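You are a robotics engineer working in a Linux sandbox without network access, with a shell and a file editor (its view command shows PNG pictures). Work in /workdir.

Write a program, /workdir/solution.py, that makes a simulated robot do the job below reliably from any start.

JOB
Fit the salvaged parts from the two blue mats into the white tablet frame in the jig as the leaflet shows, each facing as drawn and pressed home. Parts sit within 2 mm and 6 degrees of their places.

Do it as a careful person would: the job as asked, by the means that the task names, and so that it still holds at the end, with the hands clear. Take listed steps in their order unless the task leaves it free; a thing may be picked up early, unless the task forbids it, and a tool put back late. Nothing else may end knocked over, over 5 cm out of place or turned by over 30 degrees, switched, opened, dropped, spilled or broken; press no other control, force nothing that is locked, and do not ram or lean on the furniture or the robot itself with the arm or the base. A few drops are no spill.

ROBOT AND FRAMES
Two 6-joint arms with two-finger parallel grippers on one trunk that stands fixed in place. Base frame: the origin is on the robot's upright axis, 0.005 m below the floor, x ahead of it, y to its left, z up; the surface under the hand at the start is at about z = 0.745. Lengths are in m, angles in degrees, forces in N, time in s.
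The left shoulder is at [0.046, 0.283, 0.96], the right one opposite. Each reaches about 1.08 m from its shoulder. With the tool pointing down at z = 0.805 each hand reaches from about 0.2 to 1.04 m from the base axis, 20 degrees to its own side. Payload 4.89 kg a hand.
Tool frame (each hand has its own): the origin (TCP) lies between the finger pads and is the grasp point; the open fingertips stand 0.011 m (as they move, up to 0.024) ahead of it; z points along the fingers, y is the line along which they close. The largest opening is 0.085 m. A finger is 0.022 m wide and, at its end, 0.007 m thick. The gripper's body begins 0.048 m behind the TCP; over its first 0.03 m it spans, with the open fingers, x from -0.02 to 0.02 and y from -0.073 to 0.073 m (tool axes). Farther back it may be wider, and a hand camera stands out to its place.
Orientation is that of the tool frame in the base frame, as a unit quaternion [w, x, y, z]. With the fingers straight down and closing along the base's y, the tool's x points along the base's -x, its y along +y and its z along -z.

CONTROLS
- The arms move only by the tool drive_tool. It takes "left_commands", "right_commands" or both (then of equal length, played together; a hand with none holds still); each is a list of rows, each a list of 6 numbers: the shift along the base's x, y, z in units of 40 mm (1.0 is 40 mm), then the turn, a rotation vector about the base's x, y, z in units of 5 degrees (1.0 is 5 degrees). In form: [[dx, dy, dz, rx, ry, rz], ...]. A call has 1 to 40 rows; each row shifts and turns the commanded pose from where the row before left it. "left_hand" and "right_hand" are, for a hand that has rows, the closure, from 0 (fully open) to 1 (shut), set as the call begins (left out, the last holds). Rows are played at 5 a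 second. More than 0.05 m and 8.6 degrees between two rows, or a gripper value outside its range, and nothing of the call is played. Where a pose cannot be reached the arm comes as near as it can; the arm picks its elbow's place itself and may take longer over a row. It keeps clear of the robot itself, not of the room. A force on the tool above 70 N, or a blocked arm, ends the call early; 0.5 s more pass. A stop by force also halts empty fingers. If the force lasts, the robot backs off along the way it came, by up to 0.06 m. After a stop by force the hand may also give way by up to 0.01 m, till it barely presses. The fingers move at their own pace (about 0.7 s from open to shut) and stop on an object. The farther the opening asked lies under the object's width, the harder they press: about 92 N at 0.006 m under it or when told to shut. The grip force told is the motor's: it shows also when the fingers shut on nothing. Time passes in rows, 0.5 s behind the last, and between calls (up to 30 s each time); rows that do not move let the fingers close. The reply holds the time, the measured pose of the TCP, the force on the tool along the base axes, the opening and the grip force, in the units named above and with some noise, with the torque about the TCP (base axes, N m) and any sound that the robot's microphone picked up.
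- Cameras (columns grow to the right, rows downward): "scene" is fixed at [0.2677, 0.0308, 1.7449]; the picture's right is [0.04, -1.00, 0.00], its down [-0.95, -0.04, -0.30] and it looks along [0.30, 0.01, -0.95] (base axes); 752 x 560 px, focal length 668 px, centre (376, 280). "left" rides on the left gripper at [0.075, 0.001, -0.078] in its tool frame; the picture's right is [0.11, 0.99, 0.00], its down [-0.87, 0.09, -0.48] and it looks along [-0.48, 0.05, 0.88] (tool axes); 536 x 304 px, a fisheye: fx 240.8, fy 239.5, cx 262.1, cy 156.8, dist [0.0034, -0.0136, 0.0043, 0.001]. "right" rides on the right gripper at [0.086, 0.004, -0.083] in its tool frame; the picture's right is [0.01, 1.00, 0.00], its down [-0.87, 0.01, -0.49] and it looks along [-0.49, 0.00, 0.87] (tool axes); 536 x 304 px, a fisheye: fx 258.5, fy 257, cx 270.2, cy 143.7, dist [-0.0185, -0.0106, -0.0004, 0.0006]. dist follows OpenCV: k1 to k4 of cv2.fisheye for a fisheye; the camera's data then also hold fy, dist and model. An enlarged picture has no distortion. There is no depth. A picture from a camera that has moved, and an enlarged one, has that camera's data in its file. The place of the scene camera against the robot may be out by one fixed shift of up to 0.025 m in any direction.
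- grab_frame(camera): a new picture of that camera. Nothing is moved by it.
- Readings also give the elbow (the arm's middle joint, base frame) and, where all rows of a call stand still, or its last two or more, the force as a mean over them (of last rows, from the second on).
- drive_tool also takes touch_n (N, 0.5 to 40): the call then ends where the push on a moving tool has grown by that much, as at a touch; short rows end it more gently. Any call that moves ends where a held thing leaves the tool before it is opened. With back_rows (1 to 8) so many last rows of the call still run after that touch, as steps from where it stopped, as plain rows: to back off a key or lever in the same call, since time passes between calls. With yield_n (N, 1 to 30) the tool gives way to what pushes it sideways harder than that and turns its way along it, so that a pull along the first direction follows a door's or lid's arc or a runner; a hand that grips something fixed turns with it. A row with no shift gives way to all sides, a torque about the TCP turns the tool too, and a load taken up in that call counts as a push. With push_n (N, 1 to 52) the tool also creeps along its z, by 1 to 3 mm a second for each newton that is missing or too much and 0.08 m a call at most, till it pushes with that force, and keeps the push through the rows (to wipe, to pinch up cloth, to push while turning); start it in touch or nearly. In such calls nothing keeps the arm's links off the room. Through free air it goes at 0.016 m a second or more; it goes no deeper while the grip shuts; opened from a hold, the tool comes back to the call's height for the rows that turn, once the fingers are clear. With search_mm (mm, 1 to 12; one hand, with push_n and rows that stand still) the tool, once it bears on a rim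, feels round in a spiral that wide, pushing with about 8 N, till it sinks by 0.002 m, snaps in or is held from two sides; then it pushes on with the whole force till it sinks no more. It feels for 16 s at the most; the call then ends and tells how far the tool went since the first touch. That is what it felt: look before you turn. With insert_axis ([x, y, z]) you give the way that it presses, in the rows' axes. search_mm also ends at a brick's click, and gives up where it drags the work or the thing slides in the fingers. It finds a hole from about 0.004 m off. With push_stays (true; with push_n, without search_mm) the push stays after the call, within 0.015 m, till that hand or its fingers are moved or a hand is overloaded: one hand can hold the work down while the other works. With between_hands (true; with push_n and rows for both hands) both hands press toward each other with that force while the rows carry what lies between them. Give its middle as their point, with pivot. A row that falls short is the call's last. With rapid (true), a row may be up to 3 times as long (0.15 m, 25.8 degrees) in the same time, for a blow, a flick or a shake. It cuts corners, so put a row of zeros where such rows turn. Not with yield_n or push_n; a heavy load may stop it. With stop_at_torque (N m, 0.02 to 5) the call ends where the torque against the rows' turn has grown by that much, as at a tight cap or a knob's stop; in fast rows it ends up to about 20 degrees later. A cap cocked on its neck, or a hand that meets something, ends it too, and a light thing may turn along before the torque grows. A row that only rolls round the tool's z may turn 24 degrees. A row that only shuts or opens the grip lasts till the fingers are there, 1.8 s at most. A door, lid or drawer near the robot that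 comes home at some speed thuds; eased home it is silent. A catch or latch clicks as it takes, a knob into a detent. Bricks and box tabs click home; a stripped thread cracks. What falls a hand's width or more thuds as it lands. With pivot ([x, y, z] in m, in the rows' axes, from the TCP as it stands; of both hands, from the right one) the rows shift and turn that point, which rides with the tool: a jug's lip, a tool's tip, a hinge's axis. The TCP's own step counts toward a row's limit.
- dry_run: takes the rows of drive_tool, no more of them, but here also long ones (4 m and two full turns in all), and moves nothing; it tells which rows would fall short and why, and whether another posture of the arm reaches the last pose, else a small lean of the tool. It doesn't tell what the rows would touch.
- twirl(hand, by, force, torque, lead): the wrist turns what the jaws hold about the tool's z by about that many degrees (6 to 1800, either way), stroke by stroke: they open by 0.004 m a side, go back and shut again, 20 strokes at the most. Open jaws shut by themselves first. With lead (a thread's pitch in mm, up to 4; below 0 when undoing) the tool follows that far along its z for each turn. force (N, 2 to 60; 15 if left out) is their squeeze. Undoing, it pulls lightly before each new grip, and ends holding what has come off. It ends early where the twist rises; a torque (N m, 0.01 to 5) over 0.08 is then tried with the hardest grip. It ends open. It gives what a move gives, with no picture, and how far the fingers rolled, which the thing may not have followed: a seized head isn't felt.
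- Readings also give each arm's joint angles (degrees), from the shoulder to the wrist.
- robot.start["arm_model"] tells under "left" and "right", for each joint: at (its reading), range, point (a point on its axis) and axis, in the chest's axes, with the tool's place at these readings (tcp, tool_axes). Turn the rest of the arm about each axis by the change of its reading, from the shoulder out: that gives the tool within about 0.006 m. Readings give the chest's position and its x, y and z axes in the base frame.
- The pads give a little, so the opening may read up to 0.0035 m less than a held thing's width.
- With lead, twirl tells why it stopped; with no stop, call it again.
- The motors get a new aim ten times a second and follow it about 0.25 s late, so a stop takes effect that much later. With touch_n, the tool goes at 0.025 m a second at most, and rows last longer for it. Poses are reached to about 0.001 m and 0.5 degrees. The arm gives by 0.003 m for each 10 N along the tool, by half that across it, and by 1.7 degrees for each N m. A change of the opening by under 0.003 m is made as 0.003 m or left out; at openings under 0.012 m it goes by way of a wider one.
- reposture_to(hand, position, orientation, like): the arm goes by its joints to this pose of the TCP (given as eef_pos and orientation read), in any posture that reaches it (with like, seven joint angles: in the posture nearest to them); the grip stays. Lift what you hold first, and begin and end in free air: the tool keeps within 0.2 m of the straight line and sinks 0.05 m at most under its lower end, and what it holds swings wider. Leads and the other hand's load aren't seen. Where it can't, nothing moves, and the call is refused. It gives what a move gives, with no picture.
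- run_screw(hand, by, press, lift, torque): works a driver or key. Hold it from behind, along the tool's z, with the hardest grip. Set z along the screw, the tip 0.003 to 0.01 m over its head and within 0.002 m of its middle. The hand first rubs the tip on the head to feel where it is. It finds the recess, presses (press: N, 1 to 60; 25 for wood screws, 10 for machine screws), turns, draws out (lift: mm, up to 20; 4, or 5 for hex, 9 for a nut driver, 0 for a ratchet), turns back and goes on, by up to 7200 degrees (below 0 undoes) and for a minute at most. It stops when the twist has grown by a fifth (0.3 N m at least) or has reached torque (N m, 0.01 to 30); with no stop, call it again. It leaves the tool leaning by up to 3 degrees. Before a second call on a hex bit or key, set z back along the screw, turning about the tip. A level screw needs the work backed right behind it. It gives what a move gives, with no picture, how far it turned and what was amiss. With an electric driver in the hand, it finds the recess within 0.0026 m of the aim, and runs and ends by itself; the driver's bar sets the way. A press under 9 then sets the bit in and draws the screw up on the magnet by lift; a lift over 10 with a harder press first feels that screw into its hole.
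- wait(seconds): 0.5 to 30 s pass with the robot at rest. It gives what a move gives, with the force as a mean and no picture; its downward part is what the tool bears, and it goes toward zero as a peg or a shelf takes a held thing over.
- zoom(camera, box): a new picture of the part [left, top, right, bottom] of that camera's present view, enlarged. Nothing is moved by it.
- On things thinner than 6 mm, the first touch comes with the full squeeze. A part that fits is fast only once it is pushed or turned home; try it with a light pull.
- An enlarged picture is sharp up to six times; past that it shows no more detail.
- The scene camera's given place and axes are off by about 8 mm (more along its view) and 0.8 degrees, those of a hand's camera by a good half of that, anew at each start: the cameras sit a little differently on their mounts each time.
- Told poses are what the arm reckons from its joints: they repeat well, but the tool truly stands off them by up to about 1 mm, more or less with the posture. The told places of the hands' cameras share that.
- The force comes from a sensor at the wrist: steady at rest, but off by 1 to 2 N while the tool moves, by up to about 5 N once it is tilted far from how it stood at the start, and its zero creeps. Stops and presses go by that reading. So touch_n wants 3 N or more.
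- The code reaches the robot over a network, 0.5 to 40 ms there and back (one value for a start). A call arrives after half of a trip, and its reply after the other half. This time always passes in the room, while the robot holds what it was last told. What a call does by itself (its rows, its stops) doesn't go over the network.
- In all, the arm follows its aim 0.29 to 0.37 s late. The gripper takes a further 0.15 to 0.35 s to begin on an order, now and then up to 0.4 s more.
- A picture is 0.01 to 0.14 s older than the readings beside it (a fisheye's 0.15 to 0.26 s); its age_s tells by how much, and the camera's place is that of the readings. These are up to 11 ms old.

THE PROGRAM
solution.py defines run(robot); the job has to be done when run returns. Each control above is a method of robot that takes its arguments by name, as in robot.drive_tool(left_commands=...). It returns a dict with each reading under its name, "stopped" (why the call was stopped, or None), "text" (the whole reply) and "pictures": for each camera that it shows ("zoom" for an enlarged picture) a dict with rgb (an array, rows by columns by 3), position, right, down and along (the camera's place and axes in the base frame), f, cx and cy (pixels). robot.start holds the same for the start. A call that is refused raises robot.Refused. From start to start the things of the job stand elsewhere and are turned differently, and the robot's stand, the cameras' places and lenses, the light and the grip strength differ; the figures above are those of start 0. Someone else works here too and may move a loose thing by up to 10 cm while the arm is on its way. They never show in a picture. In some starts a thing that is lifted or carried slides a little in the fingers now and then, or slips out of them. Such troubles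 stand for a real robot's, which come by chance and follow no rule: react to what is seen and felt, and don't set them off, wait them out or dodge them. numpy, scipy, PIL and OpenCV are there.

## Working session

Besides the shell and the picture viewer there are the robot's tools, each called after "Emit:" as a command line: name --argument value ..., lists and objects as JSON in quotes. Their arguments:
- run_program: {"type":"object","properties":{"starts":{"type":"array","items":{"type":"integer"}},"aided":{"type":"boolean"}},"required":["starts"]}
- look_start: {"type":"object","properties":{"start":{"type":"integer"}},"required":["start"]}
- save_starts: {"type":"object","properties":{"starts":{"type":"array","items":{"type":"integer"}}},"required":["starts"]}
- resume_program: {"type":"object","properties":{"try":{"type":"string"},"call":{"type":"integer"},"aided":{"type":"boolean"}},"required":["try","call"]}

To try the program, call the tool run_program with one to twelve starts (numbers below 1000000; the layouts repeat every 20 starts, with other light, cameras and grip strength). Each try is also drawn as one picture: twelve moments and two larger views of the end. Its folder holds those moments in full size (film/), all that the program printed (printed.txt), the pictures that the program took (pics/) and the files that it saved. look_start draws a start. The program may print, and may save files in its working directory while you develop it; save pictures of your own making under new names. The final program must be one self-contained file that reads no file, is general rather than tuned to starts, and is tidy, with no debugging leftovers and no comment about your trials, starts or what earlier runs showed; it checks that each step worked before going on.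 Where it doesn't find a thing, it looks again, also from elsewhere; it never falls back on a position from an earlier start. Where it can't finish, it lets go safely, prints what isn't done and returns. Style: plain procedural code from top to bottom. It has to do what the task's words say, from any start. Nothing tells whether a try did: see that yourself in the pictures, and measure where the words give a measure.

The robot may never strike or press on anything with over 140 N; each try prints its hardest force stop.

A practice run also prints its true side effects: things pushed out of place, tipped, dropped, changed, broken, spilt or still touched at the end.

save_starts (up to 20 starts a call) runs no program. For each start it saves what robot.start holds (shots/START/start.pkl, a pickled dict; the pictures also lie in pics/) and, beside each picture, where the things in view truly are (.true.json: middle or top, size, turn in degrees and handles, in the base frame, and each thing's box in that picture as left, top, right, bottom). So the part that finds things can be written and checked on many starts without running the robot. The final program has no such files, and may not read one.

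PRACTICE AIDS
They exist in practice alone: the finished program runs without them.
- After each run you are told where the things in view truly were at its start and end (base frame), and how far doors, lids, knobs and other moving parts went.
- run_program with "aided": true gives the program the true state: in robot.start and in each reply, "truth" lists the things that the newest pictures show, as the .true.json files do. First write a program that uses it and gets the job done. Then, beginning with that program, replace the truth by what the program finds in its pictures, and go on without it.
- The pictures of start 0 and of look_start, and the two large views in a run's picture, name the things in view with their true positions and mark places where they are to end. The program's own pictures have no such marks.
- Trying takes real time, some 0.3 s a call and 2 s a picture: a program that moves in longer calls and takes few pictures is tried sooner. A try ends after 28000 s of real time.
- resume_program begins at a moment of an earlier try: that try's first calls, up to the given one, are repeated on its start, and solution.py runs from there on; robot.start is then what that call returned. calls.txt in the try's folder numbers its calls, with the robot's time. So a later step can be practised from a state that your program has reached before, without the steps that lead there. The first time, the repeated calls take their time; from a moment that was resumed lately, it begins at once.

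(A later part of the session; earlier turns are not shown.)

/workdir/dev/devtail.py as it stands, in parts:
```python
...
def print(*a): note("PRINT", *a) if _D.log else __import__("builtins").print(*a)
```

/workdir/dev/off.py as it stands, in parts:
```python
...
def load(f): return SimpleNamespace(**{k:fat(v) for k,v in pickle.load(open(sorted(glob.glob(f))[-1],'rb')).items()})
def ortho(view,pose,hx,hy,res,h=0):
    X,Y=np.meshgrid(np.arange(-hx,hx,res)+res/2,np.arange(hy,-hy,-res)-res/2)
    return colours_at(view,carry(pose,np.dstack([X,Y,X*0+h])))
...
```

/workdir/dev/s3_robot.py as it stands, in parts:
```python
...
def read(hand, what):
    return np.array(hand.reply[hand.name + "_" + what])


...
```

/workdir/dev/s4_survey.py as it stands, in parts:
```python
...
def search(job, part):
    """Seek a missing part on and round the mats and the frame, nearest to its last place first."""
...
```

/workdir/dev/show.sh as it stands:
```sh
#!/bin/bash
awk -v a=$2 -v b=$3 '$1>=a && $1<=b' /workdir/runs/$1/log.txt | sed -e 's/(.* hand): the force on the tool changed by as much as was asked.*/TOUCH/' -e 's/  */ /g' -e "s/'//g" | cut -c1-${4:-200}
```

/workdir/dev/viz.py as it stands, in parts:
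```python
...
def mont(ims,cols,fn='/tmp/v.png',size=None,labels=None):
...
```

```bash
cd /workdir/dev && for d in ../runs/023*; do echo $d $(grep " grip " $d/log.txt | grep -v hover | awk '{printf "%.1f/%.0f/%.1f ", $4,$5,$7}'); done; ./show.sh 023_start127 1 100 170 | grep -v spot | sed -n '1,200p' | grep -E "calib|touch|grip|ERR|seen|_hand: 0.[1-9]" | head -40
```

```text
../runs/023_start120 -0.1/18/2.4 0.3/16/3.3 -0.1/18/3.1 0.0/18/3.4 -0.1/17/5.2 -0.2/18/3.3 0.1/24/4.3 0.2/16/4.3 0.1/17/3.3 0.2/10/4.1 0.0/18/3.1 -0.1/17/3.8 -0.1/17/3.8 -0.1/18/3.4 -0.1/18/3.0
../runs/023_start122 0.1/17/2.9 0.2/18/3.7 0.0/17/2.6 -0.1/17/3.2 0.1/18/4.1 -0.1/18/3.2 0.1/27/3.6 0.2/17/3.9 0.2/17/2.8 -0.0/9/3.8 -0.1/17/4.5 0.1/18/3.3 -0.3/17/3.1 0.2/18/3.4 -2.7/3/-2.7
../runs/023_start123 0.0/22/2.5 -0.0/24/3.3 -0.3/24/3.1 -0.2/24/4.0 0.0/17/4.5 -0.3/51/3.5 -0.3/80/3.9 0.4/19/4.4 -0.3/23/3.5 0.1/30/3.9 -0.2/23/3.1 0.0/18/3.7 0.0/21/3.6 0.0/24/4.5 -2.8/2/0.6
../runs/023_start124 0.2/19/3.5 0.2/19/3.8 0.1/18/2.9 0.1/18/2.5 0.2/20/4.6 -0.2/19/3.2 0.2/20/3.0 -0.2/19/3.0 0.2/19/4.3 0.2/20/3.8 0.1/19/3.9 0.1/20/3.8
../runs/023_start126 0.0/16/2.9 -0.1/18/4.4 -0.2/17/2.2 -0.1/19/3.5 0.0/18/3.5 -0.2/56/3.2 -0.1/37/3.9 0.3/20/3.1 -0.0/19/3.4 -0.2/19/4.5 -0.1/19/3.3 0.0/24/3.9 0.0/20/3.2 0.2/22/3.3 -0.2/23/3.4
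../runs/023_start127 0.1/5/3.1 0.3/5/4.5 0.1/21/3.4 -0.1/5/3.2 0.1/6/4.0 -0.1/3/4.3 0.1/5/4.0 0.4/2/4.1 -0.0/4/3.1 -0.0/6/4.0 -0.1/4/3.9 0.1/5/3.4 0.1/6/3.5 -0.2/6/3.6 -0.2/21/3.7
../runs/023_start130 -0.0/17/3.7 0.1/16/3.7 -0.2/18/3.5 0.1/16/2.9 -0.0/17/4.8 0.0/39/3.5 -0.2/59/3.8 0.5/28/3.7 -0.2/16/2.8 0.1/21/4.1 -0.3/16/4.3 -0.0/18/3.2 -0.0/18/4.7 -0.2/18/3.4 -0.2/18/3.9
../runs/023_start133 0.0/5/3.4
../runs/023_start135 -0.2/23/4.2 0.2/23/3.7 -0.0/21/3.2 0.1/22/2.3 -0.2/21/5.2 -0.1/38/3.3 0.1/55/4.2 0.5/32/4.1 -0.0/22/3.1 -0.1/23/4.6 0.1/22/4.2 -0.2/22/3.9 -0.2/22/3.7 0.1/22/3.7 0.1/22/3.8
../runs/023_start138 -0.2/19/3.0 -0.3/16/3.4 -0.1/20/2.6 0.0/17/2.7 -0.2/15/4.9 -0.2/44/3.0 0.3/28/3.3 0.4/38/4.3 -3.8/0/3.7 0.1/27/4.7 -0.4/17/3.9 -0.2/19/4.0 -0.2/16/3.7 -0.2/19/3.5 0.1/19/3.4
18 32 . l 28 {touch_n: 4} [611.5 116.7 772.8] [ 0.2 -0.3 1.3] w 0.0 g 11 stopped in row 17 TOUCH
18 32 touch [-0.01 0.39 0.59]
19 33 calibrate left 6 [-3.87 -0.58 -2.73 0.34 0.03 0.39] 1017.039 <611.15 116.54 749.04 | -68.63 0.13 0.31>
36 66 . r 28 {touch_n: 4} [611.6 116.6 772.5] [ 0.2 -0.4 0.9] w 0.0 g 11 stopped in row 19 TOUCH
36 66 touch [-0.51 0.53 0.48]
37 67 calibrate right 6 [-1.59 -1.92 -1.97 0.2 0.2 0.1 ] 1018.145 <611.39 115.88 748.75 | -68.74 0.10 0.25>
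62 154 seen <479.45 -153.19 742.33 | -164.49 0.00 0.00> moved <0.21 -0.13 -0.92 | 0.15 0.00 0.00>
65 160 . r 14 {touch_n: 4} [ 479.8 -153. 768.8] [ 0.1 -0.4 0.4] w 0.0 g 11 stopped in row 11 TOUCH
65 160 touched -0.062
67 162 . r 3 {right_hand: 0.44} [ 479.7 -153.1 782.9] [-0.3 -0.6 0. ] w 48.0 g 0 
68 163 . r 1 {right_hand: 0.44} [ 479.7 -153.1 782.9] [-0.6 -0.9 -0.2] w 48.0 g 0 
69 167 . r 19 {touch_n: 4} [ 479.9 -153.1 764.2] [-0.1 0.1 -0.5] w 48.0 g 0 
70 173 . r 1 {right_hand: 0.56} [ 479.9 -153.1 764.2] [ 0. 0. -0.6] w 40.8 g 5 
70 173 grip 0.096 4.8 depth 3.072 [ 0. 0. -0.6] <0.01 -0.00 -21.90 | -90.00 0.00 0.00>
70 173 ERR Traceback (most recent call last):
79 183 seen <575.34 -194.52 742.16 | -69.01 0.00 0.00> moved <-0.19 -0.18 -0.24 | 0.04 0.00 0.00>
82 189 . r 14 {touch_n: 4} [ 575.9 -194.9 768.8] [ 0. -0.3 0.6] w 0.0 g 11 stopped in row 12 TOUCH
82 189 touched -0.911
84 191 . r 4 {right_hand: 0.58} [ 556.7 -145. 784. ] [ 0. -0.2 -0.2] w 36.0 g 0 
85 192 . r 1 {right_hand: 0.58} [ 556.7 -145.1 784.1] [-0.2 -0.1 -0.3] w 36.0 g 0 
86 197 . r 20 {touch_n: 4} [ 556.9 -145.2 763.7] [-0.4 -1. 0. ] w 36.0 g 0 
87 202 . r 1 {right_hand: 0.7} [ 557.2 -145.1 764. ] [ 0.8 -0.6 0.9] w 28.8 g 5 
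87 202 grip 0.307 4.8 depth 4.495 [ 0.8 -0.6 0.9] <52.55 -0.00 -22.25 | 0.00 0.00 0.00>
87 202 ERR Traceback (most recent call last):
97 216 seen <561.45 373.72 742.42 | -85.62 0.00 0.00> moved <0.22 1.47 -4.08 | -0.01 0.00 0.00>
100 221 . l 14 {touch_n: 4} [561.2 373. 769.4] [-0.1 0. 1.4] w 0.0 g 11 stopped in row 9 TOUCH
100 221 touched 0.652
```

```bash
cd /workdir/dev && ./show.sh 023_start127 61 125 150 | grep -v -E "see|spot"; echo; ./show.sh 023_start120 55 70 150| grep -v -E "see|spot"; sed -n '68,72p' ../runs/023_start127/calls.txt | cut -c1-300
```

```text
61 154 . r 5 [ 479.7 -153. 780.9] [ 0.1 -0.7 0.6] w 84.8 g 0 
63 156 . r 3 {right_hand: 1.0} [ 479.8 -153.3 776.8] [ 0.3 -0.3 -0.2] w 0.0 g 17 
64 157 . r 1 {right_hand: 1.0} [ 479.9 -153.3 776.8] [ 0.4 -0.3 -0.1] w 0.0 g 18 
65 160 . r 14 {touch_n: 4} [ 479.8 -153. 768.8] [ 0.1 -0.4 0.4] w 0.0 g 11 stopped in row 11 TOUCH
65 160 touched -0.062
66 161 . r 1 [ 479.7 -153.3 778.6] [-0.3 -0.5 0. ] w 0.0 g 17 
67 162 . r 3 {right_hand: 0.44} [ 479.7 -153.1 782.9] [-0.3 -0.6 0. ] w 48.0 g 0 
68 163 . r 1 {right_hand: 0.44} [ 479.7 -153.1 782.9] [-0.6 -0.9 -0.2] w 48.0 g 0 
69 167 . r 19 {touch_n: 4} [ 479.9 -153.1 764.2] [-0.1 0.1 -0.5] w 48.0 g 0 
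70 173 . r 1 {right_hand: 0.56} [ 479.9 -153.1 764.2] [ 0. 0. -0.6] w 40.8 g 5 
70 173 grip 0.096 4.8 depth 3.072 [ 0. 0. -0.6] <0.01 -0.00 -21.90 | -90.00 0.00 0.00>
70 173 ERR Traceback (most recent call last):
71 174 . l 1 [400. 503.6 945.7] [-0.1 -0.2 0.7] w 85.2 g 0 
72 175 . r 3 [ 479.4 -153.1 837. ] [ 0.4 -0.4 -0.9] w 40.8 g 5 
73 178 . r 12 {right_hand: 0.0} [ 653.5 0.7 1089.1] [-0.3 -0.3 -1.6] w 85.2 g 0 heard: thud
75 178 ===== main board right face 0 seat 7.459 <-52.91 0.00 0.00 | 0.00 0.00 0.00>
76 181 . r 12 {right_hand: 0.0} [ 594. -229.4 811. ] [ 0.1 -0.7 -1. ] w 85.2 g 0 
78 183 . r 5 [ 575.6 -193.9 782.1] [ 0.3 -0.8 0.7] w 85.2 g 0 
80 185 . r 3 {right_hand: 1.0} [ 575.9 -195.1 777.5] [-0.5 -0.5 -0.1] w 0.0 g 17 
81 186 . r 1 {right_hand: 1.0} [ 575.8 -195.1 777.5] [-0.8 -0.4 -0.2] w 0.0 g 17 
82 189 . r 14 {touch_n: 4} [ 575.9 -194.9 768.8] [ 0. -0.3 0.6] w 0.0 g 11 stopped in row 12 TOUCH
82 189 touched -0.911
83 190 . r 1 [ 575.7 -194.8 778.7] [ 0.3 -0.8 -0.3] w 0.0 g 18 
84 191 . r 4 {right_hand: 0.58} [ 556.7 -145. 784. ] [ 0. -0.2 -0.2] w 36.0 g 0 
85 192 . r 1 {right_hand: 0.58} [ 556.7 -145.1 784.1] [-0.2 -0.1 -0.3] w 36.0 g 0 
86 197 . r 20 {touch_n: 4} [ 556.9 -145.2 763.7] [-0.4 -1. 0. ] w 36.0 g 0 
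87 202 . r 1 {right_hand: 0.7} [ 557.2 -145.1 764. ] [ 0.8 -0.6 0.9] w 28.8 g 5 
87 202 grip 0.307 4.8 depth 4.495 [ 0.8 -0.6 0.9] <52.55 -0.00 -22.25 | 0.00 0.00 0.00>
87 202 ERR Traceback (most recent call last):
88 203 . l 1 [400.3 503.6 946.7] [-0.6 0.1 0.3] w 85.2 g 0 
89 204 . r 3 [ 556.5 -145.5 838.8] [ 0. -0.7 -0.3] w 28.8 g 5 
90 208 . r 13 [ 400.6 -502.2 943.8] [ 0.1 -0.3 0. ] w 28.4 g 5 
91 211 . l 12 {left_hand: 0.0} [ 607.8 236.1 1081.3] [-0.5 -0.1 0.7] w 85.2 g 0 
93 211 ===== square shield can left face 0 seat 5.835 <0.00 0.00 0.00 | 0.00 0.00 0.00>
94 214 . l 13 {left_hand: 0.0} [571.3 353.2 816.5] [-1.1 -0.1 0.7] w 85.2 g 0 
96 216 . l 5 [562.3 374.4 782.6] [-0.5 -0.3 0.6] w 85.2 g 0 
98 218 . l 3 {left_hand: 1.0} [561. 373.2 776.4] [-0.6 -0.3 1. ] w 0.0 g 15 
99 219 . l 1 {left_hand: 1.0} [561.1 373.2 776.5] [-0.5 -0.2 1.1] w 0.0 g 16 
100 221 . l 14 {touch_n: 4} [561.2 373. 769.4] [-0.1 0. 1.4] w 0.0 g 11 stopped in row 9 TOUCH
100 221 touched 0.652
101 222 . l 1 [561.2 373.2 779.2] [-0.3 0.4 0.3] w 0.0 g 16 
102 223 . l 3 {left_hand: 0.7} [561.1 374. 784.5] [-0.8 -0.2 0.1] w 24.8 g 0 
103 224 . l 1 {left_hand: 0.7} [561.1 373.9 784.4] [-0.3 0.4 0.1] w 24.8 g 0 
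104 228 . l 18 {touch_n: 4} [561.3 373.9 766.2] [-0.5 -0.2 1. ] w 24.8 g 0 
105 230 . l 1 {left_hand: 0.82} [561.3 373.9 766.2] [-0.6 -0.2 0.7] w 18.4 g 21 
105 230 grip 0.083 21.0 depth 3.426 [-0.6 -0.2 0.7] <0.15 0.00 -23.46 | 0.00 0.00 0.00>
106 232 . l 6 [561.1 374. 774.7] [-0.1 -0.3 0.4] w 18.4 g 21 
107 233 . l 1 [560.8 374. 796.3] [-1. 0.1 -0.5] w 18.4 g 20 
108 236 . l 11 [554.2 176. 798.1] [-0.1 0.1 0.6] w 18.4 g 21 
109 237 . l 4 {left_hand: 0.73} [552.1 95.9 799.3] [-0.5 0.4 -0.3] w 23.6 g 0 
110 238 . l 2 [552.2 96.2 838.7] [-0.7 -0.6 0.2] w 23.6 g 0 
111 241 . l 11 {left_hand: 0.0} [ 608.2 236.4 1081.8] [-0.3 -0.2 0.6] w 85.2 g 0 
114 244 . l 9 {left_hand: 0.0} [608.8 192.4 827.2] [ 0.1 -0.1 0.9] w 85.2 g 0 
116 246 . l 10 {left_hand: 0.0} [572. 179.6 830.5] [-0.1 -0.2 0.5] w 85.2 g 0 
118 250 . l 16 {left_hand: 0.0} [588.7 192.2 831.1] [-0.7 -0.6 0.5] w 85.2 g 0 
119 250 TRUE square shield can {name: square shield can, centre: [0.585, 0.18, 0.75], size: [0.018, 0.018, 0.003], yaw: 27.0, tilt: 180, foot_top_z: [
120 253 . l 10 {left_hand: 0.0} [ 605.9 264.9 1080.4] [-0.1 -0.4 0.4] w 85.2 g 0 
122 253 ===== long shield can left face 0 seat 5.528 <0.00 0.00 0.00 | 90.00 0.00 0.00>
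123 256 . l 10 {left_hand: 0.0} [579.1 440.6 816.1] [ 0.3 -0.2 1. ] w 85.2 g 0 
125 258 . l 5 [558.4 431.4 781.6] [-0.1 -0.1 0.8] w 85.2 g 0 

55 120 . r 5 [ 709.4 -237.9 795.6] [-0.3 -0.8 0. ] w 85.1 g 0 
57 121 . r 3 {right_hand: 1.0} [ 709.8 -237.9 793.2] [0.1 0.3 0.4] w 0.0 g 22 
58 122 . r 1 {right_hand: 1.0} [ 709.7 -237.9 792.9] [0.1 0.2 0.6] w 0.0 g 21 
59 126 . r 14 {touch_n: 4} [ 709.7 -237.9 783.7] [-0.3 0.1 1.5] w 0.0 g 17 stopped in row 13 TOUCH
59 126 touched -0.753
60 126 . r 1 [ 709.6 -237.7 793.5] [-0.6 0.4 -0.1] w 0.0 g 22 
61 128 . r 3 {right_hand: 0.46} [ 709.3 -237.8 798.1] [-0.4 -0.7 -0.4] w 45.6 g 0 
62 129 . r 1 {right_hand: 0.46} [ 709.3 -237.8 798.1] [-0.5 -0.3 -0.5] w 45.6 g 0 
63 133 . r 19 {touch_n: 4} [ 709.7 -237.9 780. ] [-0.4 0.3 0.4] w 45.6 g 0 
64 135 . r 1 {right_hand: 0.58} [ 709.7 -237.9 780. ] [-0.2 0.2 0.3] w 39.1 g 18 
64 135 grip -0.058 17.8 depth 2.387 [-0.2 0.2 0.3] <0.06 -0.00 -22.35 | -90.00 0.00 0.00>
65 136 . r 6 [ 709.5 -237.8 787.6] [-0.3 -0.5 0.1] w 39.1 g 17 
66 137 . r 1 [ 709.6 -238. 804. ] [-0.2 -0.6 -0.8] w 39.1 g 17 
67 139 . r 5 [ 685.2 -196.4 804.3] [ 0. -1.2 -0.4] w 39.1 g 18 
68 141 . r 4 {right_hand: 0.48} [ 647.1 -126. 804. ] [-0.5 -0.2 -0.4] w 44.5 g 0 
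69 142 . r 2 [ 647.1 -126. 836.8] [-0.7 -0.4 -0.2] w 44.5 g 0 
70 144 . r 9 {right_hand: 0.0} [ 691.7 -84.9 1090.8] [-0.3 -0.6 -0.1] w 85.1 g 0 
68 162.7 s drive_tool
69 167.1 s drive_tool
70 172.8 s drive_tool
71 173.6 s drive_tool
72 174.8 s drive_tool
```

```bash
cd /workdir/dev && cat > q.py <<'E'
import re,glob,numpy as np
import matplotlib; matplotlib.use('Agg')
E
python3 q.py 2>&1 | tail -1; cat > q.py <<'E'
import re,glob,numpy as np
for d in sorted(glob.glob('../runs/0[012]*_start*')):
    try: L=open(d+'/log.txt').read().split('\n')
    except: continue
    T={int(l.split()[0]):float(l.split()[1]) for l in open(d+'/calls.txt') if l.split()[0].isdigit()}
    out=[];shut=[]
    for l in L:
        m=re.match(r"(\d+) \d+ +\. [lr] 1 \{'\w+': ([\d.]+)\}.* w ([\d.]+) g (\d+)",l)
        if not m: continue
        n,a,w,g=int(m[1]),85.1*(1-float(m[2])),float(m[3]),int(m[4])
        if w==0: shut.append(g)
        elif w-a>1.2: out.append("%.0f:%.1f/%d%s"%(w,w-a,g,'(%.1fs)'%(T[n]-T[n-1]) if n in T and n-1 in T and T[n]-T[n-1]>2.6 else ''))
    if len(out)>5 or '023' in d: print(d[8:],np.median(shut) if shut else '',' '.join(out[:15]))
E
python3 q.py
```

```text
ModuleNotFoundError: No module named 'matplotlib'
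011_start0 73.0 20:2.6/25 27:2.4/27 18:3.2/33 18:3.2/23 9:2.7/67 4:3.5/88 11:3.1/44 12:3.0/26 39:2.5/32 39:2.5/26 55:2.8/27 55:2.8/26
012_start21 54.0 39:2.2/18 27:2.5/13 27:2.5/14 18:2.3/13 25:2.2/18 9:2.4/17 9:2.4/43 11:3.1/32 11:3.1/34 13:2.6/25 13:2.6/16 13:2.6/24 25:2.2/18 39:2.2/12 39:2.2/14
012_start25 38.0 27:2.6/18 27:2.6/17 39:2.5/16 9:2.5/32 9:2.5/32 4:2.3/44 11:3.2/24 11:3.2/26 11:3.2/26 13:2.5/10 13:2.5/10 13:2.5/10 25:2.1/17 25:2.1/18 39:2.5/17
012_start28 44.0 39:2.0/16 28:2.0/16 18:2.7/16 18:2.7/16 11:4.1/0 24:2.2/16 24:2.2/16 13:2.7/17 13:2.7/18 39:2.0/16 39:2.0/16
012_start32 37.0 41:2.5/17 41:2.5/18 41:2.5/18 18:2.3/17 18:2.3/18 26:2.7/18 26:2.7/18 41:2.5/18 4:2.8/47 4:2.8/46 11:2.7/25 11:2.7/23 24:2.4/18 24:2.4/18 13:2.1/15
013_start11 31.0 40:3.0/18 28:3.4/18 18:2.7/18 26:2.9/18 40:3.0/17 10:2.9/25 4:3.1/35 11:3.1/20 24:2.8/18 13:2.8/13 26:2.9/18 40:3.4/18 40:3.0/18 55:2.6/18 55:2.6/18
013_start22 47.0 41:3.0/17 29:3.3/21 18:3.1/18 27:3.0/21 41:3.0/16 10:2.8/18 4:2.6/56 11:3.5/30 24:3.1/21 13:3.0/18 27:3.0/21 41:3.0/17 41:3.0/21 58:3.1/18 58:3.1/16
013_start34 63.0 42:2.9/16 30:3.2/17 19:2.7/18 27:2.6/22 42:2.9/18 10:3.3/45 4:2.7/75 12:3.0/22 25:3.1/20 14:2.6/22 27:2.6/22 42:2.9/17 42:2.9/16 59:3.0/18 59:3.0/17
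013_start9 34.0 40:3.0/16 28:3.3/17 18:3.5/17 26:2.6/17 40:3.0/17 9:2.4/29 4:3.1/39 11:3.1/22 24:2.3/20 13:2.6/14 26:2.6/20 40:3.0/21 40:3.0/20 56:2.8/16 56:2.8/16
017_start40 44.5 39:2.5/17 28:3.2/17 18:3.2/16 26:3.5/16 39:2.5/16 10:3.7/39 4:3.1/53 4:3.5/54 5:3.8/55 5:3.8/54 4:4.4/54 5:3.8/54
017_start42 58.0 41:2.9/20 29:3.3/21 18:3.0/20 27:2.9/21 41:2.9/16 10:2.9/22 4:2.6/71 11:3.5/38 11:3.5/38 24:3.1/20 13:3.0/18 27:2.9/21 41:2.9/20 41:2.4/21 58:3.0/20
017_start43 66.0 40:3.0/31 28:2.9/31 18:3.1/30 26:2.6/31 39:2.6/30 9:3.2/62 4:3.2/85 11:3.1/46 24:3.3/31 13:2.5/28 26:2.6/30 40:3.0/34 40:3.0/30 55:3.3/31 55:3.3/33
021_start14 22.0 42:2.9/18 42:2.9/17 42:2.9/18 42:2.9/17 21:3.4/17 42:2.9/18 19:2.7/17 19:2.7/15 19:2.7/17 19:2.7/17 19:2.7/15 19:2.7/17 19:2.7/18 19:2.7/17 19:2.7/18
021_start3 30.0 40:3.0/18 40:3.0/18 40:3.0/17 40:3.0/17 20:2.5/17 40:3.0/16 18:3.0/17 18:3.0/17 18:3.0/17 18:3.0/17 18:3.0/18 18:3.7/17 18:3.0/18 18:3.0/18 39:2.7/17
021_start9 31.5 40:3.0/21 40:3.0/20 40:3.0/20 18:3.5/17 18:3.1/20 40:3.0/16 40:3.0/17 40:3.0/16 40:3.0/21 40:3.0/21 40:3.0/17 40:3.0/17 16:3.2/20 16:3.2/20 16:3.2/21
022_start100 52.0 39:2.6/18 20:3.5/18 28:3.4/18 28:2.8/18 18:3.0/18 18:3.0/18 26:3.6/18 26:3.6/18 39:2.6/16 39:2.6/19 9:1.5/40 9:1.5/40 16:2.9/19 9:1.5/41 4:1.5/24
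022_start102 64.0 41:2.5/16 20:2.5/18 29:3.3/16 29:3.3/16 18:3.0/15 18:3.0/17 26:2.6/18 18:3.0/14 41:2.8/16 41:2.8/16 41:2.8/18 10:1.9/47 16:2.9/18 10:1.9/47 10:1.9/14
022_start105 61.0 39:3.1/16 39:3.1/15 27:2.5/19 27:2.5/19 18:3.2/15 18:3.2/14 25:3.1/20 18:3.2/22 18:3.2/14 26:3.6/20 25:3.1/20 39:3.1/16 12:1.4/31 9:1.5/48 6:2.2/26
022_start108 31.0 40:3.0/18 40:3.0/19 28:3.0/17 28:3.0/18 18:3.1/18 18:3.5/18 26:2.6/18 26:2.6/18 26:2.6/18 40:3.0/18 12:1.7/17 10:2.0/24 10:2.0/24 4:1.4/35 4:1.4/35
022_start111 55.0 40:3.0/15 40:3.0/14 28:3.4/15 28:3.4/16 18:2.3/11 2:1.4/63 18:2.7/16 18:2.3/13 18:2.3/12 18:2.3/13 17:1.4/17 26:2.9/15 33:288.1/0 40:3.4/13 12:1.9/24
023_start120 21.0 39:3.4/18 28:3.0/16 18:3.0/18 26:3.4/18 39:3.4/17 9:1.4/18 4:1.6/24 11:2.1/16 24:3.2/17 13:3.5/10 26:3.4/18 39:3.4/17 39:3.4/17 55:2.8/18 55:2.8/18
023_start122 24.0 41:2.8/17 29:3.4/18 18:3.2/17 27:2.8/17 41:2.8/18 10:1.9/18 4:1.8/27 11:1.7/17 25:3.5/17 13:3.1/9 27:2.8/17 41:2.8/18 41:2.4/17 58:3.2/18
023_start123 67.0 40:2.9/22 28:2.9/24 18:3.0/24 26:2.5/24 40:2.9/17 9:1.4/51 4:1.2/80 11:2.4/19 23:3.0/23 13:2.7/30 26:2.5/23 40:2.9/18 40:2.9/21 55:3.4/24
023_start124 39.0 39:3.6/19 28:2.9/19 18:3.2/18 26:3.4/18 39:3.6/20 4:1.3/19 24:3.3/20 25:3.1/19 39:3.6/19 39:3.6/20 55:3.0/19 55:3.0/20
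023_start126 67.0 40:3.0/16 28:2.9/18 18:3.1/17 26:2.6/19 40:3.0/18 9:1.5/56 4:1.5/37 11:2.3/20 24:3.3/19 13:2.5/19 26:2.6/19 40:3.0/24 40:3.0/20 56:2.8/22 55:2.4/23
023_start127 16.0 41:3.4/5(5.7s) 29:3.3/5(5.6s) 18:3.1/21 26:2.6/5 41:3.4/6(5.7s) 10:1.9/3(5.6s) 4:1.8/5(5.6s) 11:1.8/2 24:3.1/4(5.6s) 13:3.0/6 26:2.6/4(5.7s) 41:3.4/5(5.6s) 41:3.4/6(5.6s) 57:3.2/6(5.6s) 57:3.2/21
023_start130 49.5 40:3.0/17 28:2.9/16 18:2.7/18 26:3.4/16 40:3.0/17 10:1.9/39 4:1.4/59 11:1.8/28 24:2.7/16 13:3.0/21 26:3.0/16 40:3.0/18 40:3.0/18 56:2.8/18 56:2.8/18
023_start133 14.0 40:3.4/5(5.7s)
023_start135 46.0 37:3.2/23 26:3.4/23 17:3.2/21 24:3.1/22 37:3.2/21 9:2.0/38 4:1.4/55 10:1.9/32 22:2.8/22 12:2.6/23 24:3.1/22 37:3.2/22 37:3.2/22 52:3.0/22 52:3.0/22
023_start138 53.5 37:3.2/19 26:2.8/16 17:3.1/20 24:3.0/17 37:3.2/15 9:1.9/44 4:1.6/28 10:1.8/38 12:2.8/27 24:2.6/17 37:3.2/19 37:3.2/16 52:2.7/19 52:3.0/19
```

```bash
cd /workdir/dev && ./show.sh 023_start124 150 260 170 | grep -E "=====|see|ERR|TRUE|STOP|stopped in row [0-9]* \(" | cut -c1-150; cat ../runs/023_start124/printed.txt | head
```

```text
168 289 TRUE long shield can {name: long shield can, centre: [0.574, 0.009, 0.755], size: [0.025, 0.018, 0.003], yaw: 86.0, tilt: 7, foot_top_z: [0.75
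172 297 ===== flex link right face 0 seat 6.628 <0.00 0.00 0.00 | 90.00 0.00 0.00>
174 299 see 0.935 <-0.81 -0.02 -0.15 | -179.52 -0.26 0.02>
176 302 see 0.834 <0.09 0.35 0.13 | -1.06 1.38 0.71>
176 302 seen <547.04 -169.73 748.33 | -81.44 0.00 0.00> moved <-0.75 -0.02 0.50 | 0.48 0.00 0.00>
198 334 TRUE flex link {name: orange flex link, centre: [0.554, -0.146, 0.744], size: [0.039, 0.012, 0.003], yaw: 86.0, tilt: 180, foot_top_z: [0.742,
201 337 ===== headphone jack left face 0 seat 7.202 <0.00 0.00 0.00 | 0.00 0.00 0.00>
204 345 see 0.000 <0.00 0.00 0.00 | -0.00 0.00 0.00>
204 345 ERR Traceback (most recent call last):
211 351 ===== side key left face 0 seat 6.184 <0.00 0.00 0.00 | 90.00 0.00 0.00>
213 354 see 0.991 <0.31 0.10 1.63 | 179.91 0.06 0.02>
215 356 see 0.954 <-0.39 -0.78 0.18 | 0.01 -0.02 -0.27>
215 356 seen <437.53 316.81 749.31 | -61.32 0.00 0.00> moved <0.14 0.13 0.58 | -0.09 0.00 0.00>
235 382 TRUE side key {name: grey side key, centre: [0.516, 0.277, 0.74], size: [0.004, 0.021, 0.005], yaw: 97.0, tilt: 90, foot_top_z: [0.738, 0.743]
239 388 ===== camera module left face 0 seat 7.801 <0.00 0.00 0.00 | 0.00 0.00 0.00>
242 397 see 0.031 <-3.71 10.26 -2.26 | -166.13 0.10 -0.03>
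242 397 ERR Traceback (most recent call last):
248 408 ===== aerial block right face 0 seat 8.216 <0.00 0.00 0.00 | 0.00 0.00 0.00>
250 411 see 0.932 <-5.24 8.05 -0.25 | -1.93 0.02 -0.06>
252 413 see 0.958 <-0.27 -0.28 -0.06 | 0.04 0.41 0.11>
252 413 seen <690.42 -248.61 749.10 | -25.80 0.00 0.00> moved <-5.28 7.91 -0.63 | -1.93 0.00 0.00>
```

View /workdir/runs/023_start124/film.png

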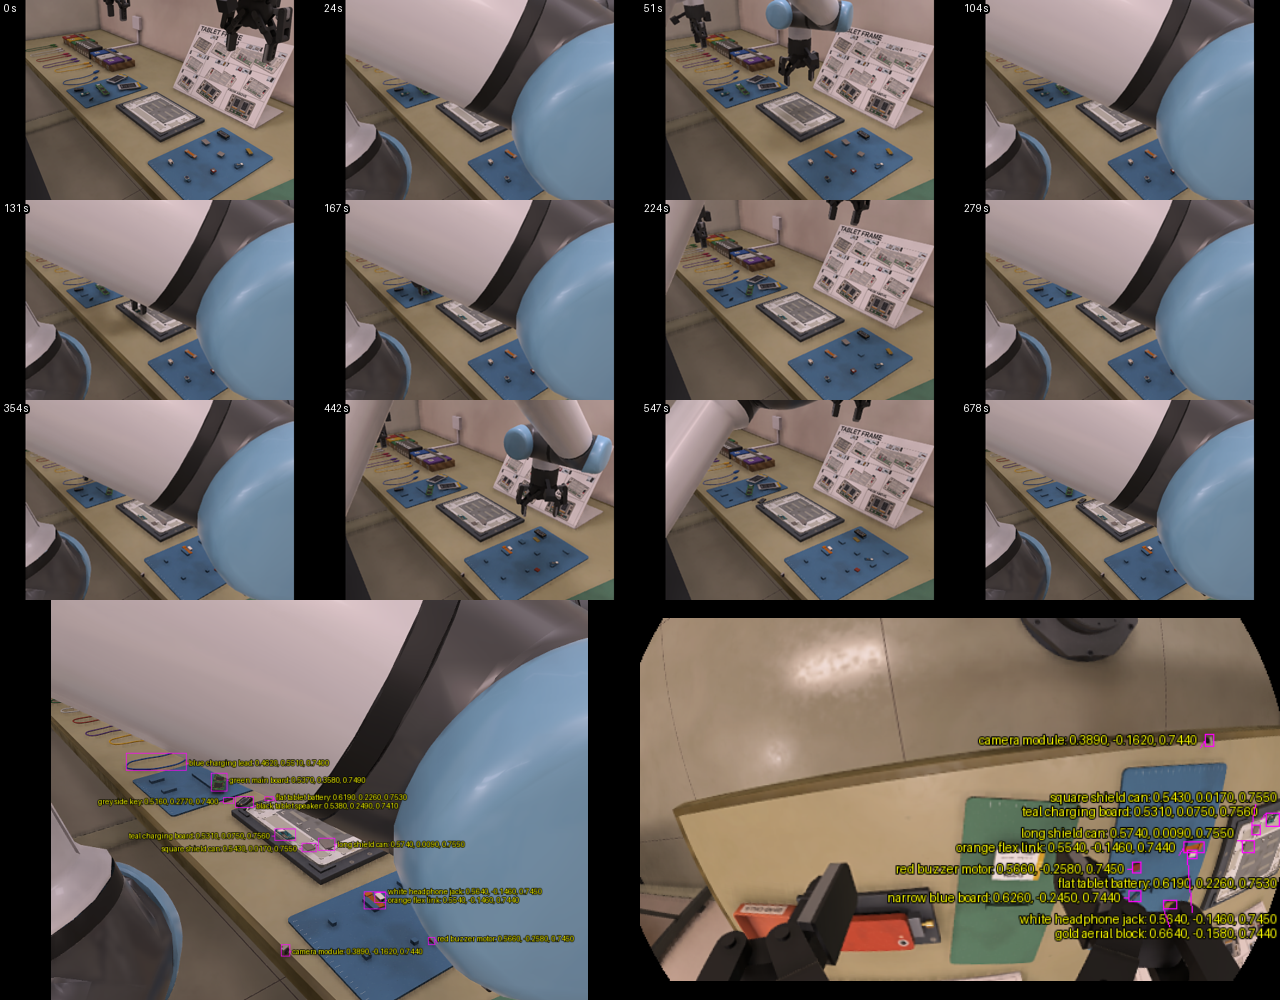

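```bash
cd /workdir/dev && ./show.sh 023_start124 198 212 200 | cut -c1-170; ./show.sh 023_start124 238 250 200 | cut -c1-170; ./show.sh 023_start124 272 290 200 | cut -c1-170; cat > q.py <<'E'
import pickle,glob
from types import SimpleNamespace
for f in sorted(glob.glob('../runs/023_start124/k*three*')):
    d=pickle.load(open(f,'rb'))
    print(f[-32:],[(t['name'].split()[-2][:6],t['centre'],t['tilt']) for t in d['all'] if any(k in t['name'] for k in('mat','jack','camera','buzzer','aerial'))])
E
python3 q.py; ls ../runs/023_start124/pics | sed -n '60,90p' | tr '\n' ' '
```

```text
198 334 TRUE flex link {name: orange flex link, centre: [0.554, -0.146, 0.744], size: [0.039, 0.012, 0.003], yaw: 86.0, tilt: 180, foot_top_z: [0.742, 0.745]}
199 337 . r 10 {right_hand: 0.0} [ 598.5 -23.7 1100.6] [0. 0. 0.8] w 85.3 g 0 
201 337 ===== headphone jack left face 0 seat 7.202 <0.00 0.00 0.00 | 0.00 0.00 0.00>
202 340 . r 16 [ 401.2 -503.7 945.2] [-0.1 -0.4 -0.3] w 85.3 g 0 
203 345 . l 19 {left_hand: 0.0} [ 476.8 -128.8 819. ] [-0.5 -0.1 0.5] w 85.3 g 0 
204 345 see 0.000 <0.00 0.00 0.00 | -0.00 0.00 0.00>
204 345 ERR Traceback (most recent call last):
205 347 . l 1 [ 476.6 -128.6 825.1] [0. 0.2 1.1] w 85.3 g 0 
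206 348 . r 1 [ 401.3 -504. 946.1] [-0.3 -0.7 0.1] w 85.3 g 0 
207 351 . l 13 {left_hand: 0.0} [ 570.2 186.3 1097.3] [-0.5 -0.2 0.2] w 85.3 g 0 
211 351 ===== side key left face 0 seat 6.184 <0.00 0.00 0.00 | 90.00 0.00 0.00>
212 354 . l 11 {left_hand: 0.0} [468.4 338.1 819.6] [-0.3 -0.6 0.1] w 85.3 g 0 
239 388 ===== camera module left face 0 seat 7.801 <0.00 0.00 0.00 | 0.00 0.00 0.00>
240 392 . r 15 [ 400.3 -503.2 944.3] [ 0.7 0.1 -0.1] w 85.3 g 0 
241 397 . l 22 {left_hand: 0.0} [ 511.6 -247.1 820.9] [-0.7 0.4 0.3] w 85.3 g 0 
242 397 see 0.031 <-3.71 10.26 -2.26 | -166.13 0.10 -0.03>
242 397 ERR Traceback (most recent call last):
243 399 . l 1 [ 511.7 -247.1 825. ] [-0.8 -0.4 0.6] w 85.3 g 0 
244 399 . r 1 [ 400. -503.9 945.5] [-0.1 -1.1 0.3] w 85.3 g 0 
245 404 . l 22 [399.3 504. 944.3] [-0.2 0.8 0.8] w 85.3 g 0 
246 408 . r 16 {right_hand: 0.0} [ 705.4 -68.3 1100.8] [-0.2 -0.3 1.1] w 85.3 g 0 
248 408 ===== aerial block right face 0 seat 8.216 <0.00 0.00 0.00 | 0.00 0.00 0.00>
249 411 . r 11 {right_hand: 0.0} [ 729.2 -276.3 823. ] [0.8 0.6 2.3] w 85.3 g 0 
250 411 see 0.932 <-5.24 8.05 -0.25 | -1.93 0.02 -0.06>
273 446 . r 16 {right_hand: 0.0} [ 669.1 -167.6 837.6] [-1.2 0.1 0. ] w 85.3 g 0 
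274 446 TRUE aerial block {name: gold aerial block, centre: [0.664, -0.158, 0.744], size: [0.012, 0.023, 0.004], yaw: 171.0, tilt: 180, foot_top_z: [0.742, 0.746]}
275 448 . r 10 {right_hand: 0.0} [ 635.2 -70.3 1100. ] [-0.8 0. 0.6] w 85.3 g 0 
277 448 ===== buzzer motor right face 0 seat 7.107 <0.00 0.00 0.00 | 0.00 0.00 0.00>
278 452 . r 13 {right_hand: 0.0} [ 556.2 -219. 820.4] [ 0.2 -0.8 -0.1] w 85.3 g 0 
279 452 see 0.328 <2.96 -14.83 -3.65 | 15.70 0.04 0.13>
279 452 ERR Traceback (most recent call last):
280 454 . l 1 [399.6 503.8 945.8] [0.6 1.1 0.3] w 85.3 g 0 
281 454 . r 1 [ 556. -218.8 824.8] [-0.6 -0.5 0.2] w 85.3 g 0 
282 458 . r 13 {right_hand: 0.0} [ 671.7 -80.1 1100.8] [ 0.3 -0.5 0.3] w 85.3 g 0 
284 458 ===== narrow board right face 0 seat 7.399 <0.00 0.00 0.00 | 90.00 0.00 0.00>
285 461 . r 11 {right_hand: 0.0} [ 645. -244.2 823.5] [ 0. -0.9 -0.4] w 85.3 g 0 
286 461 see 0.894 <-10.73 8.91 0.22 | -1.12 -0.10 0.28>
287 463 . r 5 [ 620.8 -268.7 787.9] [-0.2 -0.1 0.5] w 85.3 g 0 
288 463 see 0.809 <-0.27 -0.26 -0.39 | 0.24 -0.04 0.37>
288 463 seen <619.94 -268.62 749.11 | -27.08 0.00 0.00> moved <-10.88 8.95 -0.70 | -1.12 0.00 0.00>
289 465 . r 3 {right_hand: 1.0} [ 619. -268.9 783.1] [-0.3 -1. 0.9] w 0.0 g 30 
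290 466 . r 1 {right_hand: 1.0} [ 619. -268.9 783.2] [-0.2 -1.3 0.7] w 0.0 g 30 
4/k0077_three_charging_board.pkl [('headph', [0.477, -0.167, 0.752], 0), ('aerial', [0.696, -0.259, 0.751], 0), ('camera', [0.473, -0.241, 0.752], 0), ('buzzer', [0.55, -0.259, 0.751], 0)]
rt124/k0106_three_main_board.pkl [('headph', [0.477, -0.167, 0.752], 0), ('aerial', [0.696, -0.259, 0.751], 0), ('camera', [0.473, -0.241, 0.752], 0), ('buzzer', [0.55, -0.259, 0.751], 0), ('parts', [0.538, 0.386, 0.744], 0)]
0137_three_square_shield_can.pkl [('headph', [0.477, -0.167, 0.752], 0), ('aerial', [0.696, -0.259, 0.751], 0), ('camera', [0.473, -0.241, 0.752], 0), ('buzzer', [0.55, -0.259, 0.751], 0)]
/k0168_three_long_shield_can.pkl [('headph', [0.477, -0.167, 0.752], 0), ('aerial', [0.696, -0.259, 0.751], 0), ('camera', [0.473, -0.241, 0.752], 0), ('buzzer', [0.55, -0.259, 0.751], 0)]
art124/k0198_three_flex_link.pkl [('headph', [0.564, -0.146, 0.745], 180), ('aerial', [0.69, -0.249, 0.751], 0), ('camera', [0.389, -0.162, 0.744], 90), ('buzzer', [0.566, -0.258, 0.745], 180), ('parts', [0.579, -0.205, 0.744], 0)]
tart124/k0235_three_side_key.pkl [('headph', [0.564, -0.146, 0.745], 180), ('aerial', [0.69, -0.249, 0.751], 0), ('camera', [0.389, -0.162, 0.744], 90), ('buzzer', [0.566, -0.258, 0.745], 180), ('parts', [0.538, 0.386, 0.744], 0)]
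124/k0274_three_aerial_block.pkl [('headph', [0.564, -0.146, 0.745], 180), ('aerial', [0.664, -0.158, 0.744], 180), ('camera', [0.389, -0.162, 0.744], 90), ('buzzer', [0.566, -0.258, 0.745], 180), ('parts', [0.579, -0.205, 0.744], 0)]
124/k0310_three_narrow_board.pkl [('headph', [0.564, -0.146, 0.745], 180), ('aerial', [0.664, -0.158, 0.744], 180), ('camera', [0.389, -0.162, 0.744], 90), ('buzzer', [0.566, -0.258, 0.745], 180), ('parts', [0.579, -0.205, 0.744], 0)]
start124/k0342_three_speaker.pkl [('headph', [0.564, -0.146, 0.745], 180), ('aerial', [0.664, -0.158, 0.744], 180), ('camera', [0.389, -0.162, 0.744], 90), ('buzzer', [0.566, -0.258, 0.745], 180), ('parts', [0.538, 0.386, 0.744], 0)]
start124/k0372_three_speaker.pkl [('headph', [0.564, -0.146, 0.745], 180), ('aerial', [0.664, -0.158, 0.744], 180), ('camera', [0.389, -0.162, 0.744], 90), ('buzzer', [0.566, -0.258, 0.745], 180), ('parts', [0.579, -0.205, 0.744], 0)]
start124/k0402_three_battery.pkl [('headph', [0.564, -0.146, 0.745], 180), ('aerial', [0.664, -0.158, 0.744], 180), ('camera', [0.389, -0.162, 0.744], 90), ('buzzer', [0.566, -0.258, 0.745], 180)]
start124/k0431_three_battery.pkl [('headph', [0.564, -0.146, 0.745], 180), ('aerial', [0.664, -0.158, 0.744], 180), ('camera', [0.389, -0.162, 0.744], 90), ('buzzer', [0.566, -0.258, 0.745], 180), ('parts', [0.538, 0.386, 0.744], 0)]
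068_zoom.png 086_zoom.json 086_zoom.png 087_zoom.json 087_zoom.png 090_zoom.json 090_zoom.png 092_zoom.json 092_zoom.png 094_zoom.json 094_zoom.png 097_zoom.json 097_zoom.png 098_zoom.json 098_zoom.png 100_zoom.json 100_zoom.png 102_zoom.json 102_zoom.png 120_zoom.json 120_zoom.png 121_zoom.json 121_zoom.png 123_zoom.json 123_zoom.png 125_zoom.json 125_zoom.png 127_zoom.json 127_zoom.png 131_zoom.json 131_zoom.png 
```

```bash
cd /workdir/dev && ./show.sh 023_start124 168 198 200 | cut -c1-170; cat > q.py <<'E'
from off import *
import json
ims=[]
for f in sorted(glob.glob('../runs/023_start124/k01[789]*.pkl')):
    d=load(f); print(f)
    for v in d.views: ims.append(cv2.resize(np.clip(v.image,0,255).astype(np.uint8),(420,300)))
mont(ims[:6],3)
E
python3 q.py
```

```text
168 289 TRUE long shield can {name: long shield can, centre: [0.574, 0.009, 0.755], size: [0.025, 0.018, 0.003], yaw: 86.0, tilt: 7, foot_top_z: [0.752, 0.758]}
169 293 . l 16 [400.4 503.9 944.9] [ 0.3 0.9 -0.4] w 85.3 g 0 
170 297 . r 16 {right_hand: 0.0} [ 632.6 -24.7 1100.4] [0.2 0.3 0.8] w 84.8 g 0 
172 297 ===== flex link right face 0 seat 6.628 <0.00 0.00 0.00 | 90.00 0.00 0.00>
173 299 . r 10 {right_hand: 0.0} [ 588.7 -168.1 821.8] [ 0.2 -0.1 1.8] w 84.8 g 0 
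174 299 see 0.935 <-0.81 -0.02 -0.15 | -179.52 -0.26 0.02>
175 302 . r 5 [ 546.8 -169.4 786.3] [ 0.4 -0.7 0.8] w 84.8 g 0 
176 302 see 0.834 <0.09 0.35 0.13 | -1.06 1.38 0.71>
176 302 seen <547.04 -169.73 748.33 | -81.44 0.00 0.00> moved <-0.75 -0.02 0.50 | 0.48 0.00 0.00>
177 304 . r 3 {right_hand: 1.0} [ 546.9 -169.5 783.5] [ 0.4 -0.3 0.8] w 0.0 g 38 
178 304 . r 1 {right_hand: 1.0} [ 546.9 -169.6 783.4] [ 0.5 -0.1 0.9] w 0.0 g 38 
179 307 . r 14 {touch_n: 4} [ 547. -169.4 774.8] [0.3 0. 1.8] w 0.0 g 38 stopped in row 11 TOUCH
179 307 touched -0.153
180 308 . r 1 [ 546.8 -169.5 784.5] [ 0.2 -0.5 -0.1] w 0.0 g 38 
181 309 . r 3 {right_hand: 0.46} [ 546.7 -169.6 789. ] [-0.2 0.3 -0.4] w 46.0 g 0 
182 310 . r 1 {right_hand: 0.46} [ 546.7 -169.6 788.9] [ 0. 0.2 -0.4] w 46.0 g 0 
183 315 . r 20 {touch_n: 4} [ 546.7 -169.6 768.8] [ 0. -0.4 0.2] w 46.0 g 0 
184 316 . r 1 {right_hand: 0.58} [ 546.6 -169.4 768.9] [-0.1 -0.2 0.1] w 39.3 g 20 
184 316 grip 0.172 19.5 depth 4.562 [-0.1 -0.2 0.1] <0.33 -0.00 -20.54 | -90.00 0.00 0.00>
185 318 . r 6 [ 547. -169.8 776.6] [-0.2 -0.5 -2.8] w 39.3 g 19 
186 318 . r 1 [ 547. -170. 796.5] [ 0.8 -0.6 -2.8] w 39.3 g 19 
187 320 . r 3 [ 546.5 -151.6 796.5] [-0.9 -1. -0.1] w 39.3 g 18 
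188 321 . r 4 {right_hand: 0.48} [547.4 -72.2 797. ] [-0.8 -0.8 -0.2] w 43.9 g 0 
189 322 . r 2 [547.5 -71.8 836.5] [-0.5 0.1 -0.1] w 43.9 g 0 
190 325 . r 10 {right_hand: 0.0} [ 633.6 -25. 1099.8] [0.2 0.2 0.4] w 85.3 g 0 
193 327 . r 10 {right_hand: 0.0} [ 598.2 -145.6 828.7] [0.3 0.6 1.3] w 85.3 g 0 
195 330 . r 10 {right_hand: 0.0} [ 561.1 -137.9 837.4] [ 0.1 -0.7 0.4] w 85.3 g 0 
197 334 . r 16 {right_hand: 0.0} [ 559.7 -156.4 836.9] [ 0.4 0.3 -0.2] w 85.3 g 0 
198 334 TRUE flex link {name: orange flex link, centre: [0.554, -0.146, 0.744], size: [0.039, 0.012, 0.003], yaw: 86.0, tilt: 180, foot_top_z: [0.742, 0.745]}
../runs/023_start124/k0174_see_flex_link.pkl
../runs/023_start124/k0176_see_flex_link.pkl
../runs/023_start124/k0192_change_flex_link.pkl
../runs/023_start124/k0198_three_flex_link.pkl
```

View /tmp/v.png

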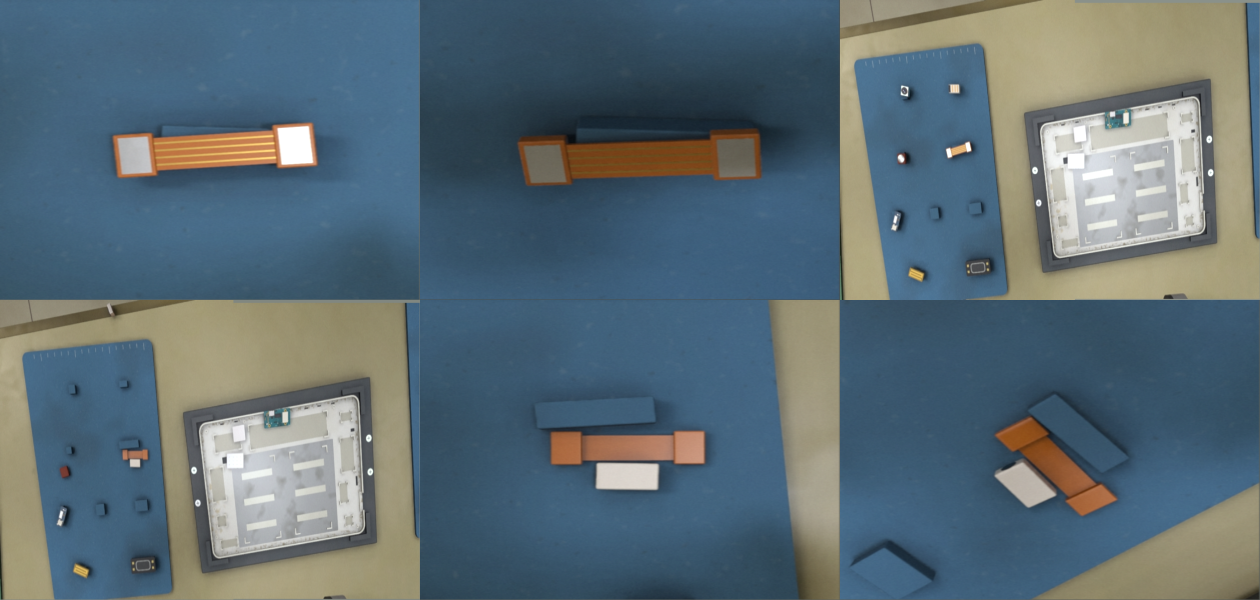

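```bash
cd /workdir && grep -rh -i "mean" runs/00[2-9]*/printed.txt runs/00[2-9]*/log.txt 2>/dev/null | cut -c1-400 | head -5; cd dev; cat > q.py <<'E'
import re,glob,numpy as np
D=[]
for d in sorted(glob.glob('../runs/02[23]_start*')):
    L=open(d+'/log.txt').read().split('\n')
    F=lambda l:np.array([float(x) for x in re.findall(r'\[([^\]]*)\]',l)[1].split()])
    out=[]
    for i,l in enumerate(L):
        w=l.split()
        if len(w)>3 and w[2]=='grip' and re.search(r'\. [lr] 6 ',L[i+1]):
            out.append(F(L[i+1])-F(L[i-3]))
    if out: print(d[8:],np.round(np.array(out)[:18,2],1).tolist())
E
python3 q.py
```

```text
022_start100 [-0.4, 0.6, -0.4, -0.3, -0.3, -0.3, 0.1, 0.0, 0.3, -0.1, -0.3, 0.5, 0.0, -0.5, -1.2, 0.1, 0.1, -0.4]
022_start102 [-0.6, -0.6, -1.0, -0.1, -0.4, -0.1, 0.2, -0.1, 0.5, 0.2, -0.4, 0.0, 0.0, -0.8, -0.1, -1.6, -0.4, -1.2]
022_start105 [0.0, -1.0, -0.6, -0.7, -0.3, -0.7, 0.4, 0.1, 0.2, 0.1, 0.1, 0.2, 0.3, 0.4, -0.7, -1.0, 0.1, -0.6]
022_start108 [0.5, 0.0, -0.6, -0.7, -0.4, 0.3, -0.1, 0.3, 0.2, 0.1, -0.5, 0.2, 0.2, -0.6, 0.3, 0.1, -0.6, -0.5]
022_start111 [0.1, -0.3, -0.9, -0.6, -0.1, -2.9, -0.3, 0.2, 0.4, 0.1, 0.1, -0.2, -0.7, 0.0, -0.1, -0.3, -1.0, 0.1]
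023_start120 [0.6, -0.6, 0.1, 0.3, -1.0, 0.0, -0.2, 0.1, 0.6, 0.0, -0.3, 0.4, 0.0, -0.3, -0.5]
023_start122 [-0.1, -1.0, -0.4, -0.2, -0.1, 0.3, -0.8, 0.6, -0.9, 0.2, 0.2, 0.0, 0.5, -0.6]
023_start123 [0.5, -0.2, -0.1, -0.1, 0.3, 0.0, -0.5, 0.2, 0.4, 0.4, -0.2, 0.6, -0.1, -1.1]
023_start124 [-0.8, 0.6, 1.6, -0.1, -2.4, -0.6, -0.6, 0.4, 0.5, -0.7, 0.5, -0.2]
023_start126 [-0.5, 0.1, 0.3, 0.0, -0.5, 0.4, -0.3, 0.5, 0.0, 0.2, 0.0, -0.1, -0.7, -0.6, -0.8]
023_start127 [0.3, -0.1, -0.4, 0.1]
023_start130 [-0.7, -0.3, 0.0, 0.5, -0.2, -0.3, -0.2, 0.2, -1.0, 0.1, -0.2, 0.0, -0.4, -0.5, -0.9]
023_start135 [0.3, -0.7, -0.1, -0.2, -0.1, 0.2, -0.6, 0.0, 0.0, 0.3, -0.2, 0.1, 0.0, -1.2, -0.7]
023_start138 [-0.2, -0.9, 0.4, -0.3, 0.5, -0.4, -1.0, -0.2, 0.3, 0.2, -0.6, -0.6, -0.4, -0.4]
```

```bash
cd /workdir/dev; cat > q.py <<'E'
from off import *
ims=[]
for r in sorted(glob.glob('../runs/02[23]_*')):
    fs=sorted(glob.glob(r+'/k*see_flex*'))
    if len(fs)<2: continue
    col=[]
    for f in fs[:2]:
        d=load(f); im=ortho(d.views[0],d.pose,27,13,0.2); col.append(np.clip(255*(im/255)**0.7*1.15,0,255).astype(np.uint8))
    im=np.vstack(col); cv2.putText(im,r[-3:],(3,14),0,0.5,(255,255,255)); ims.append(im)
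mont(ims,5)
E
python3 q.py
```

```text
(no output)
```

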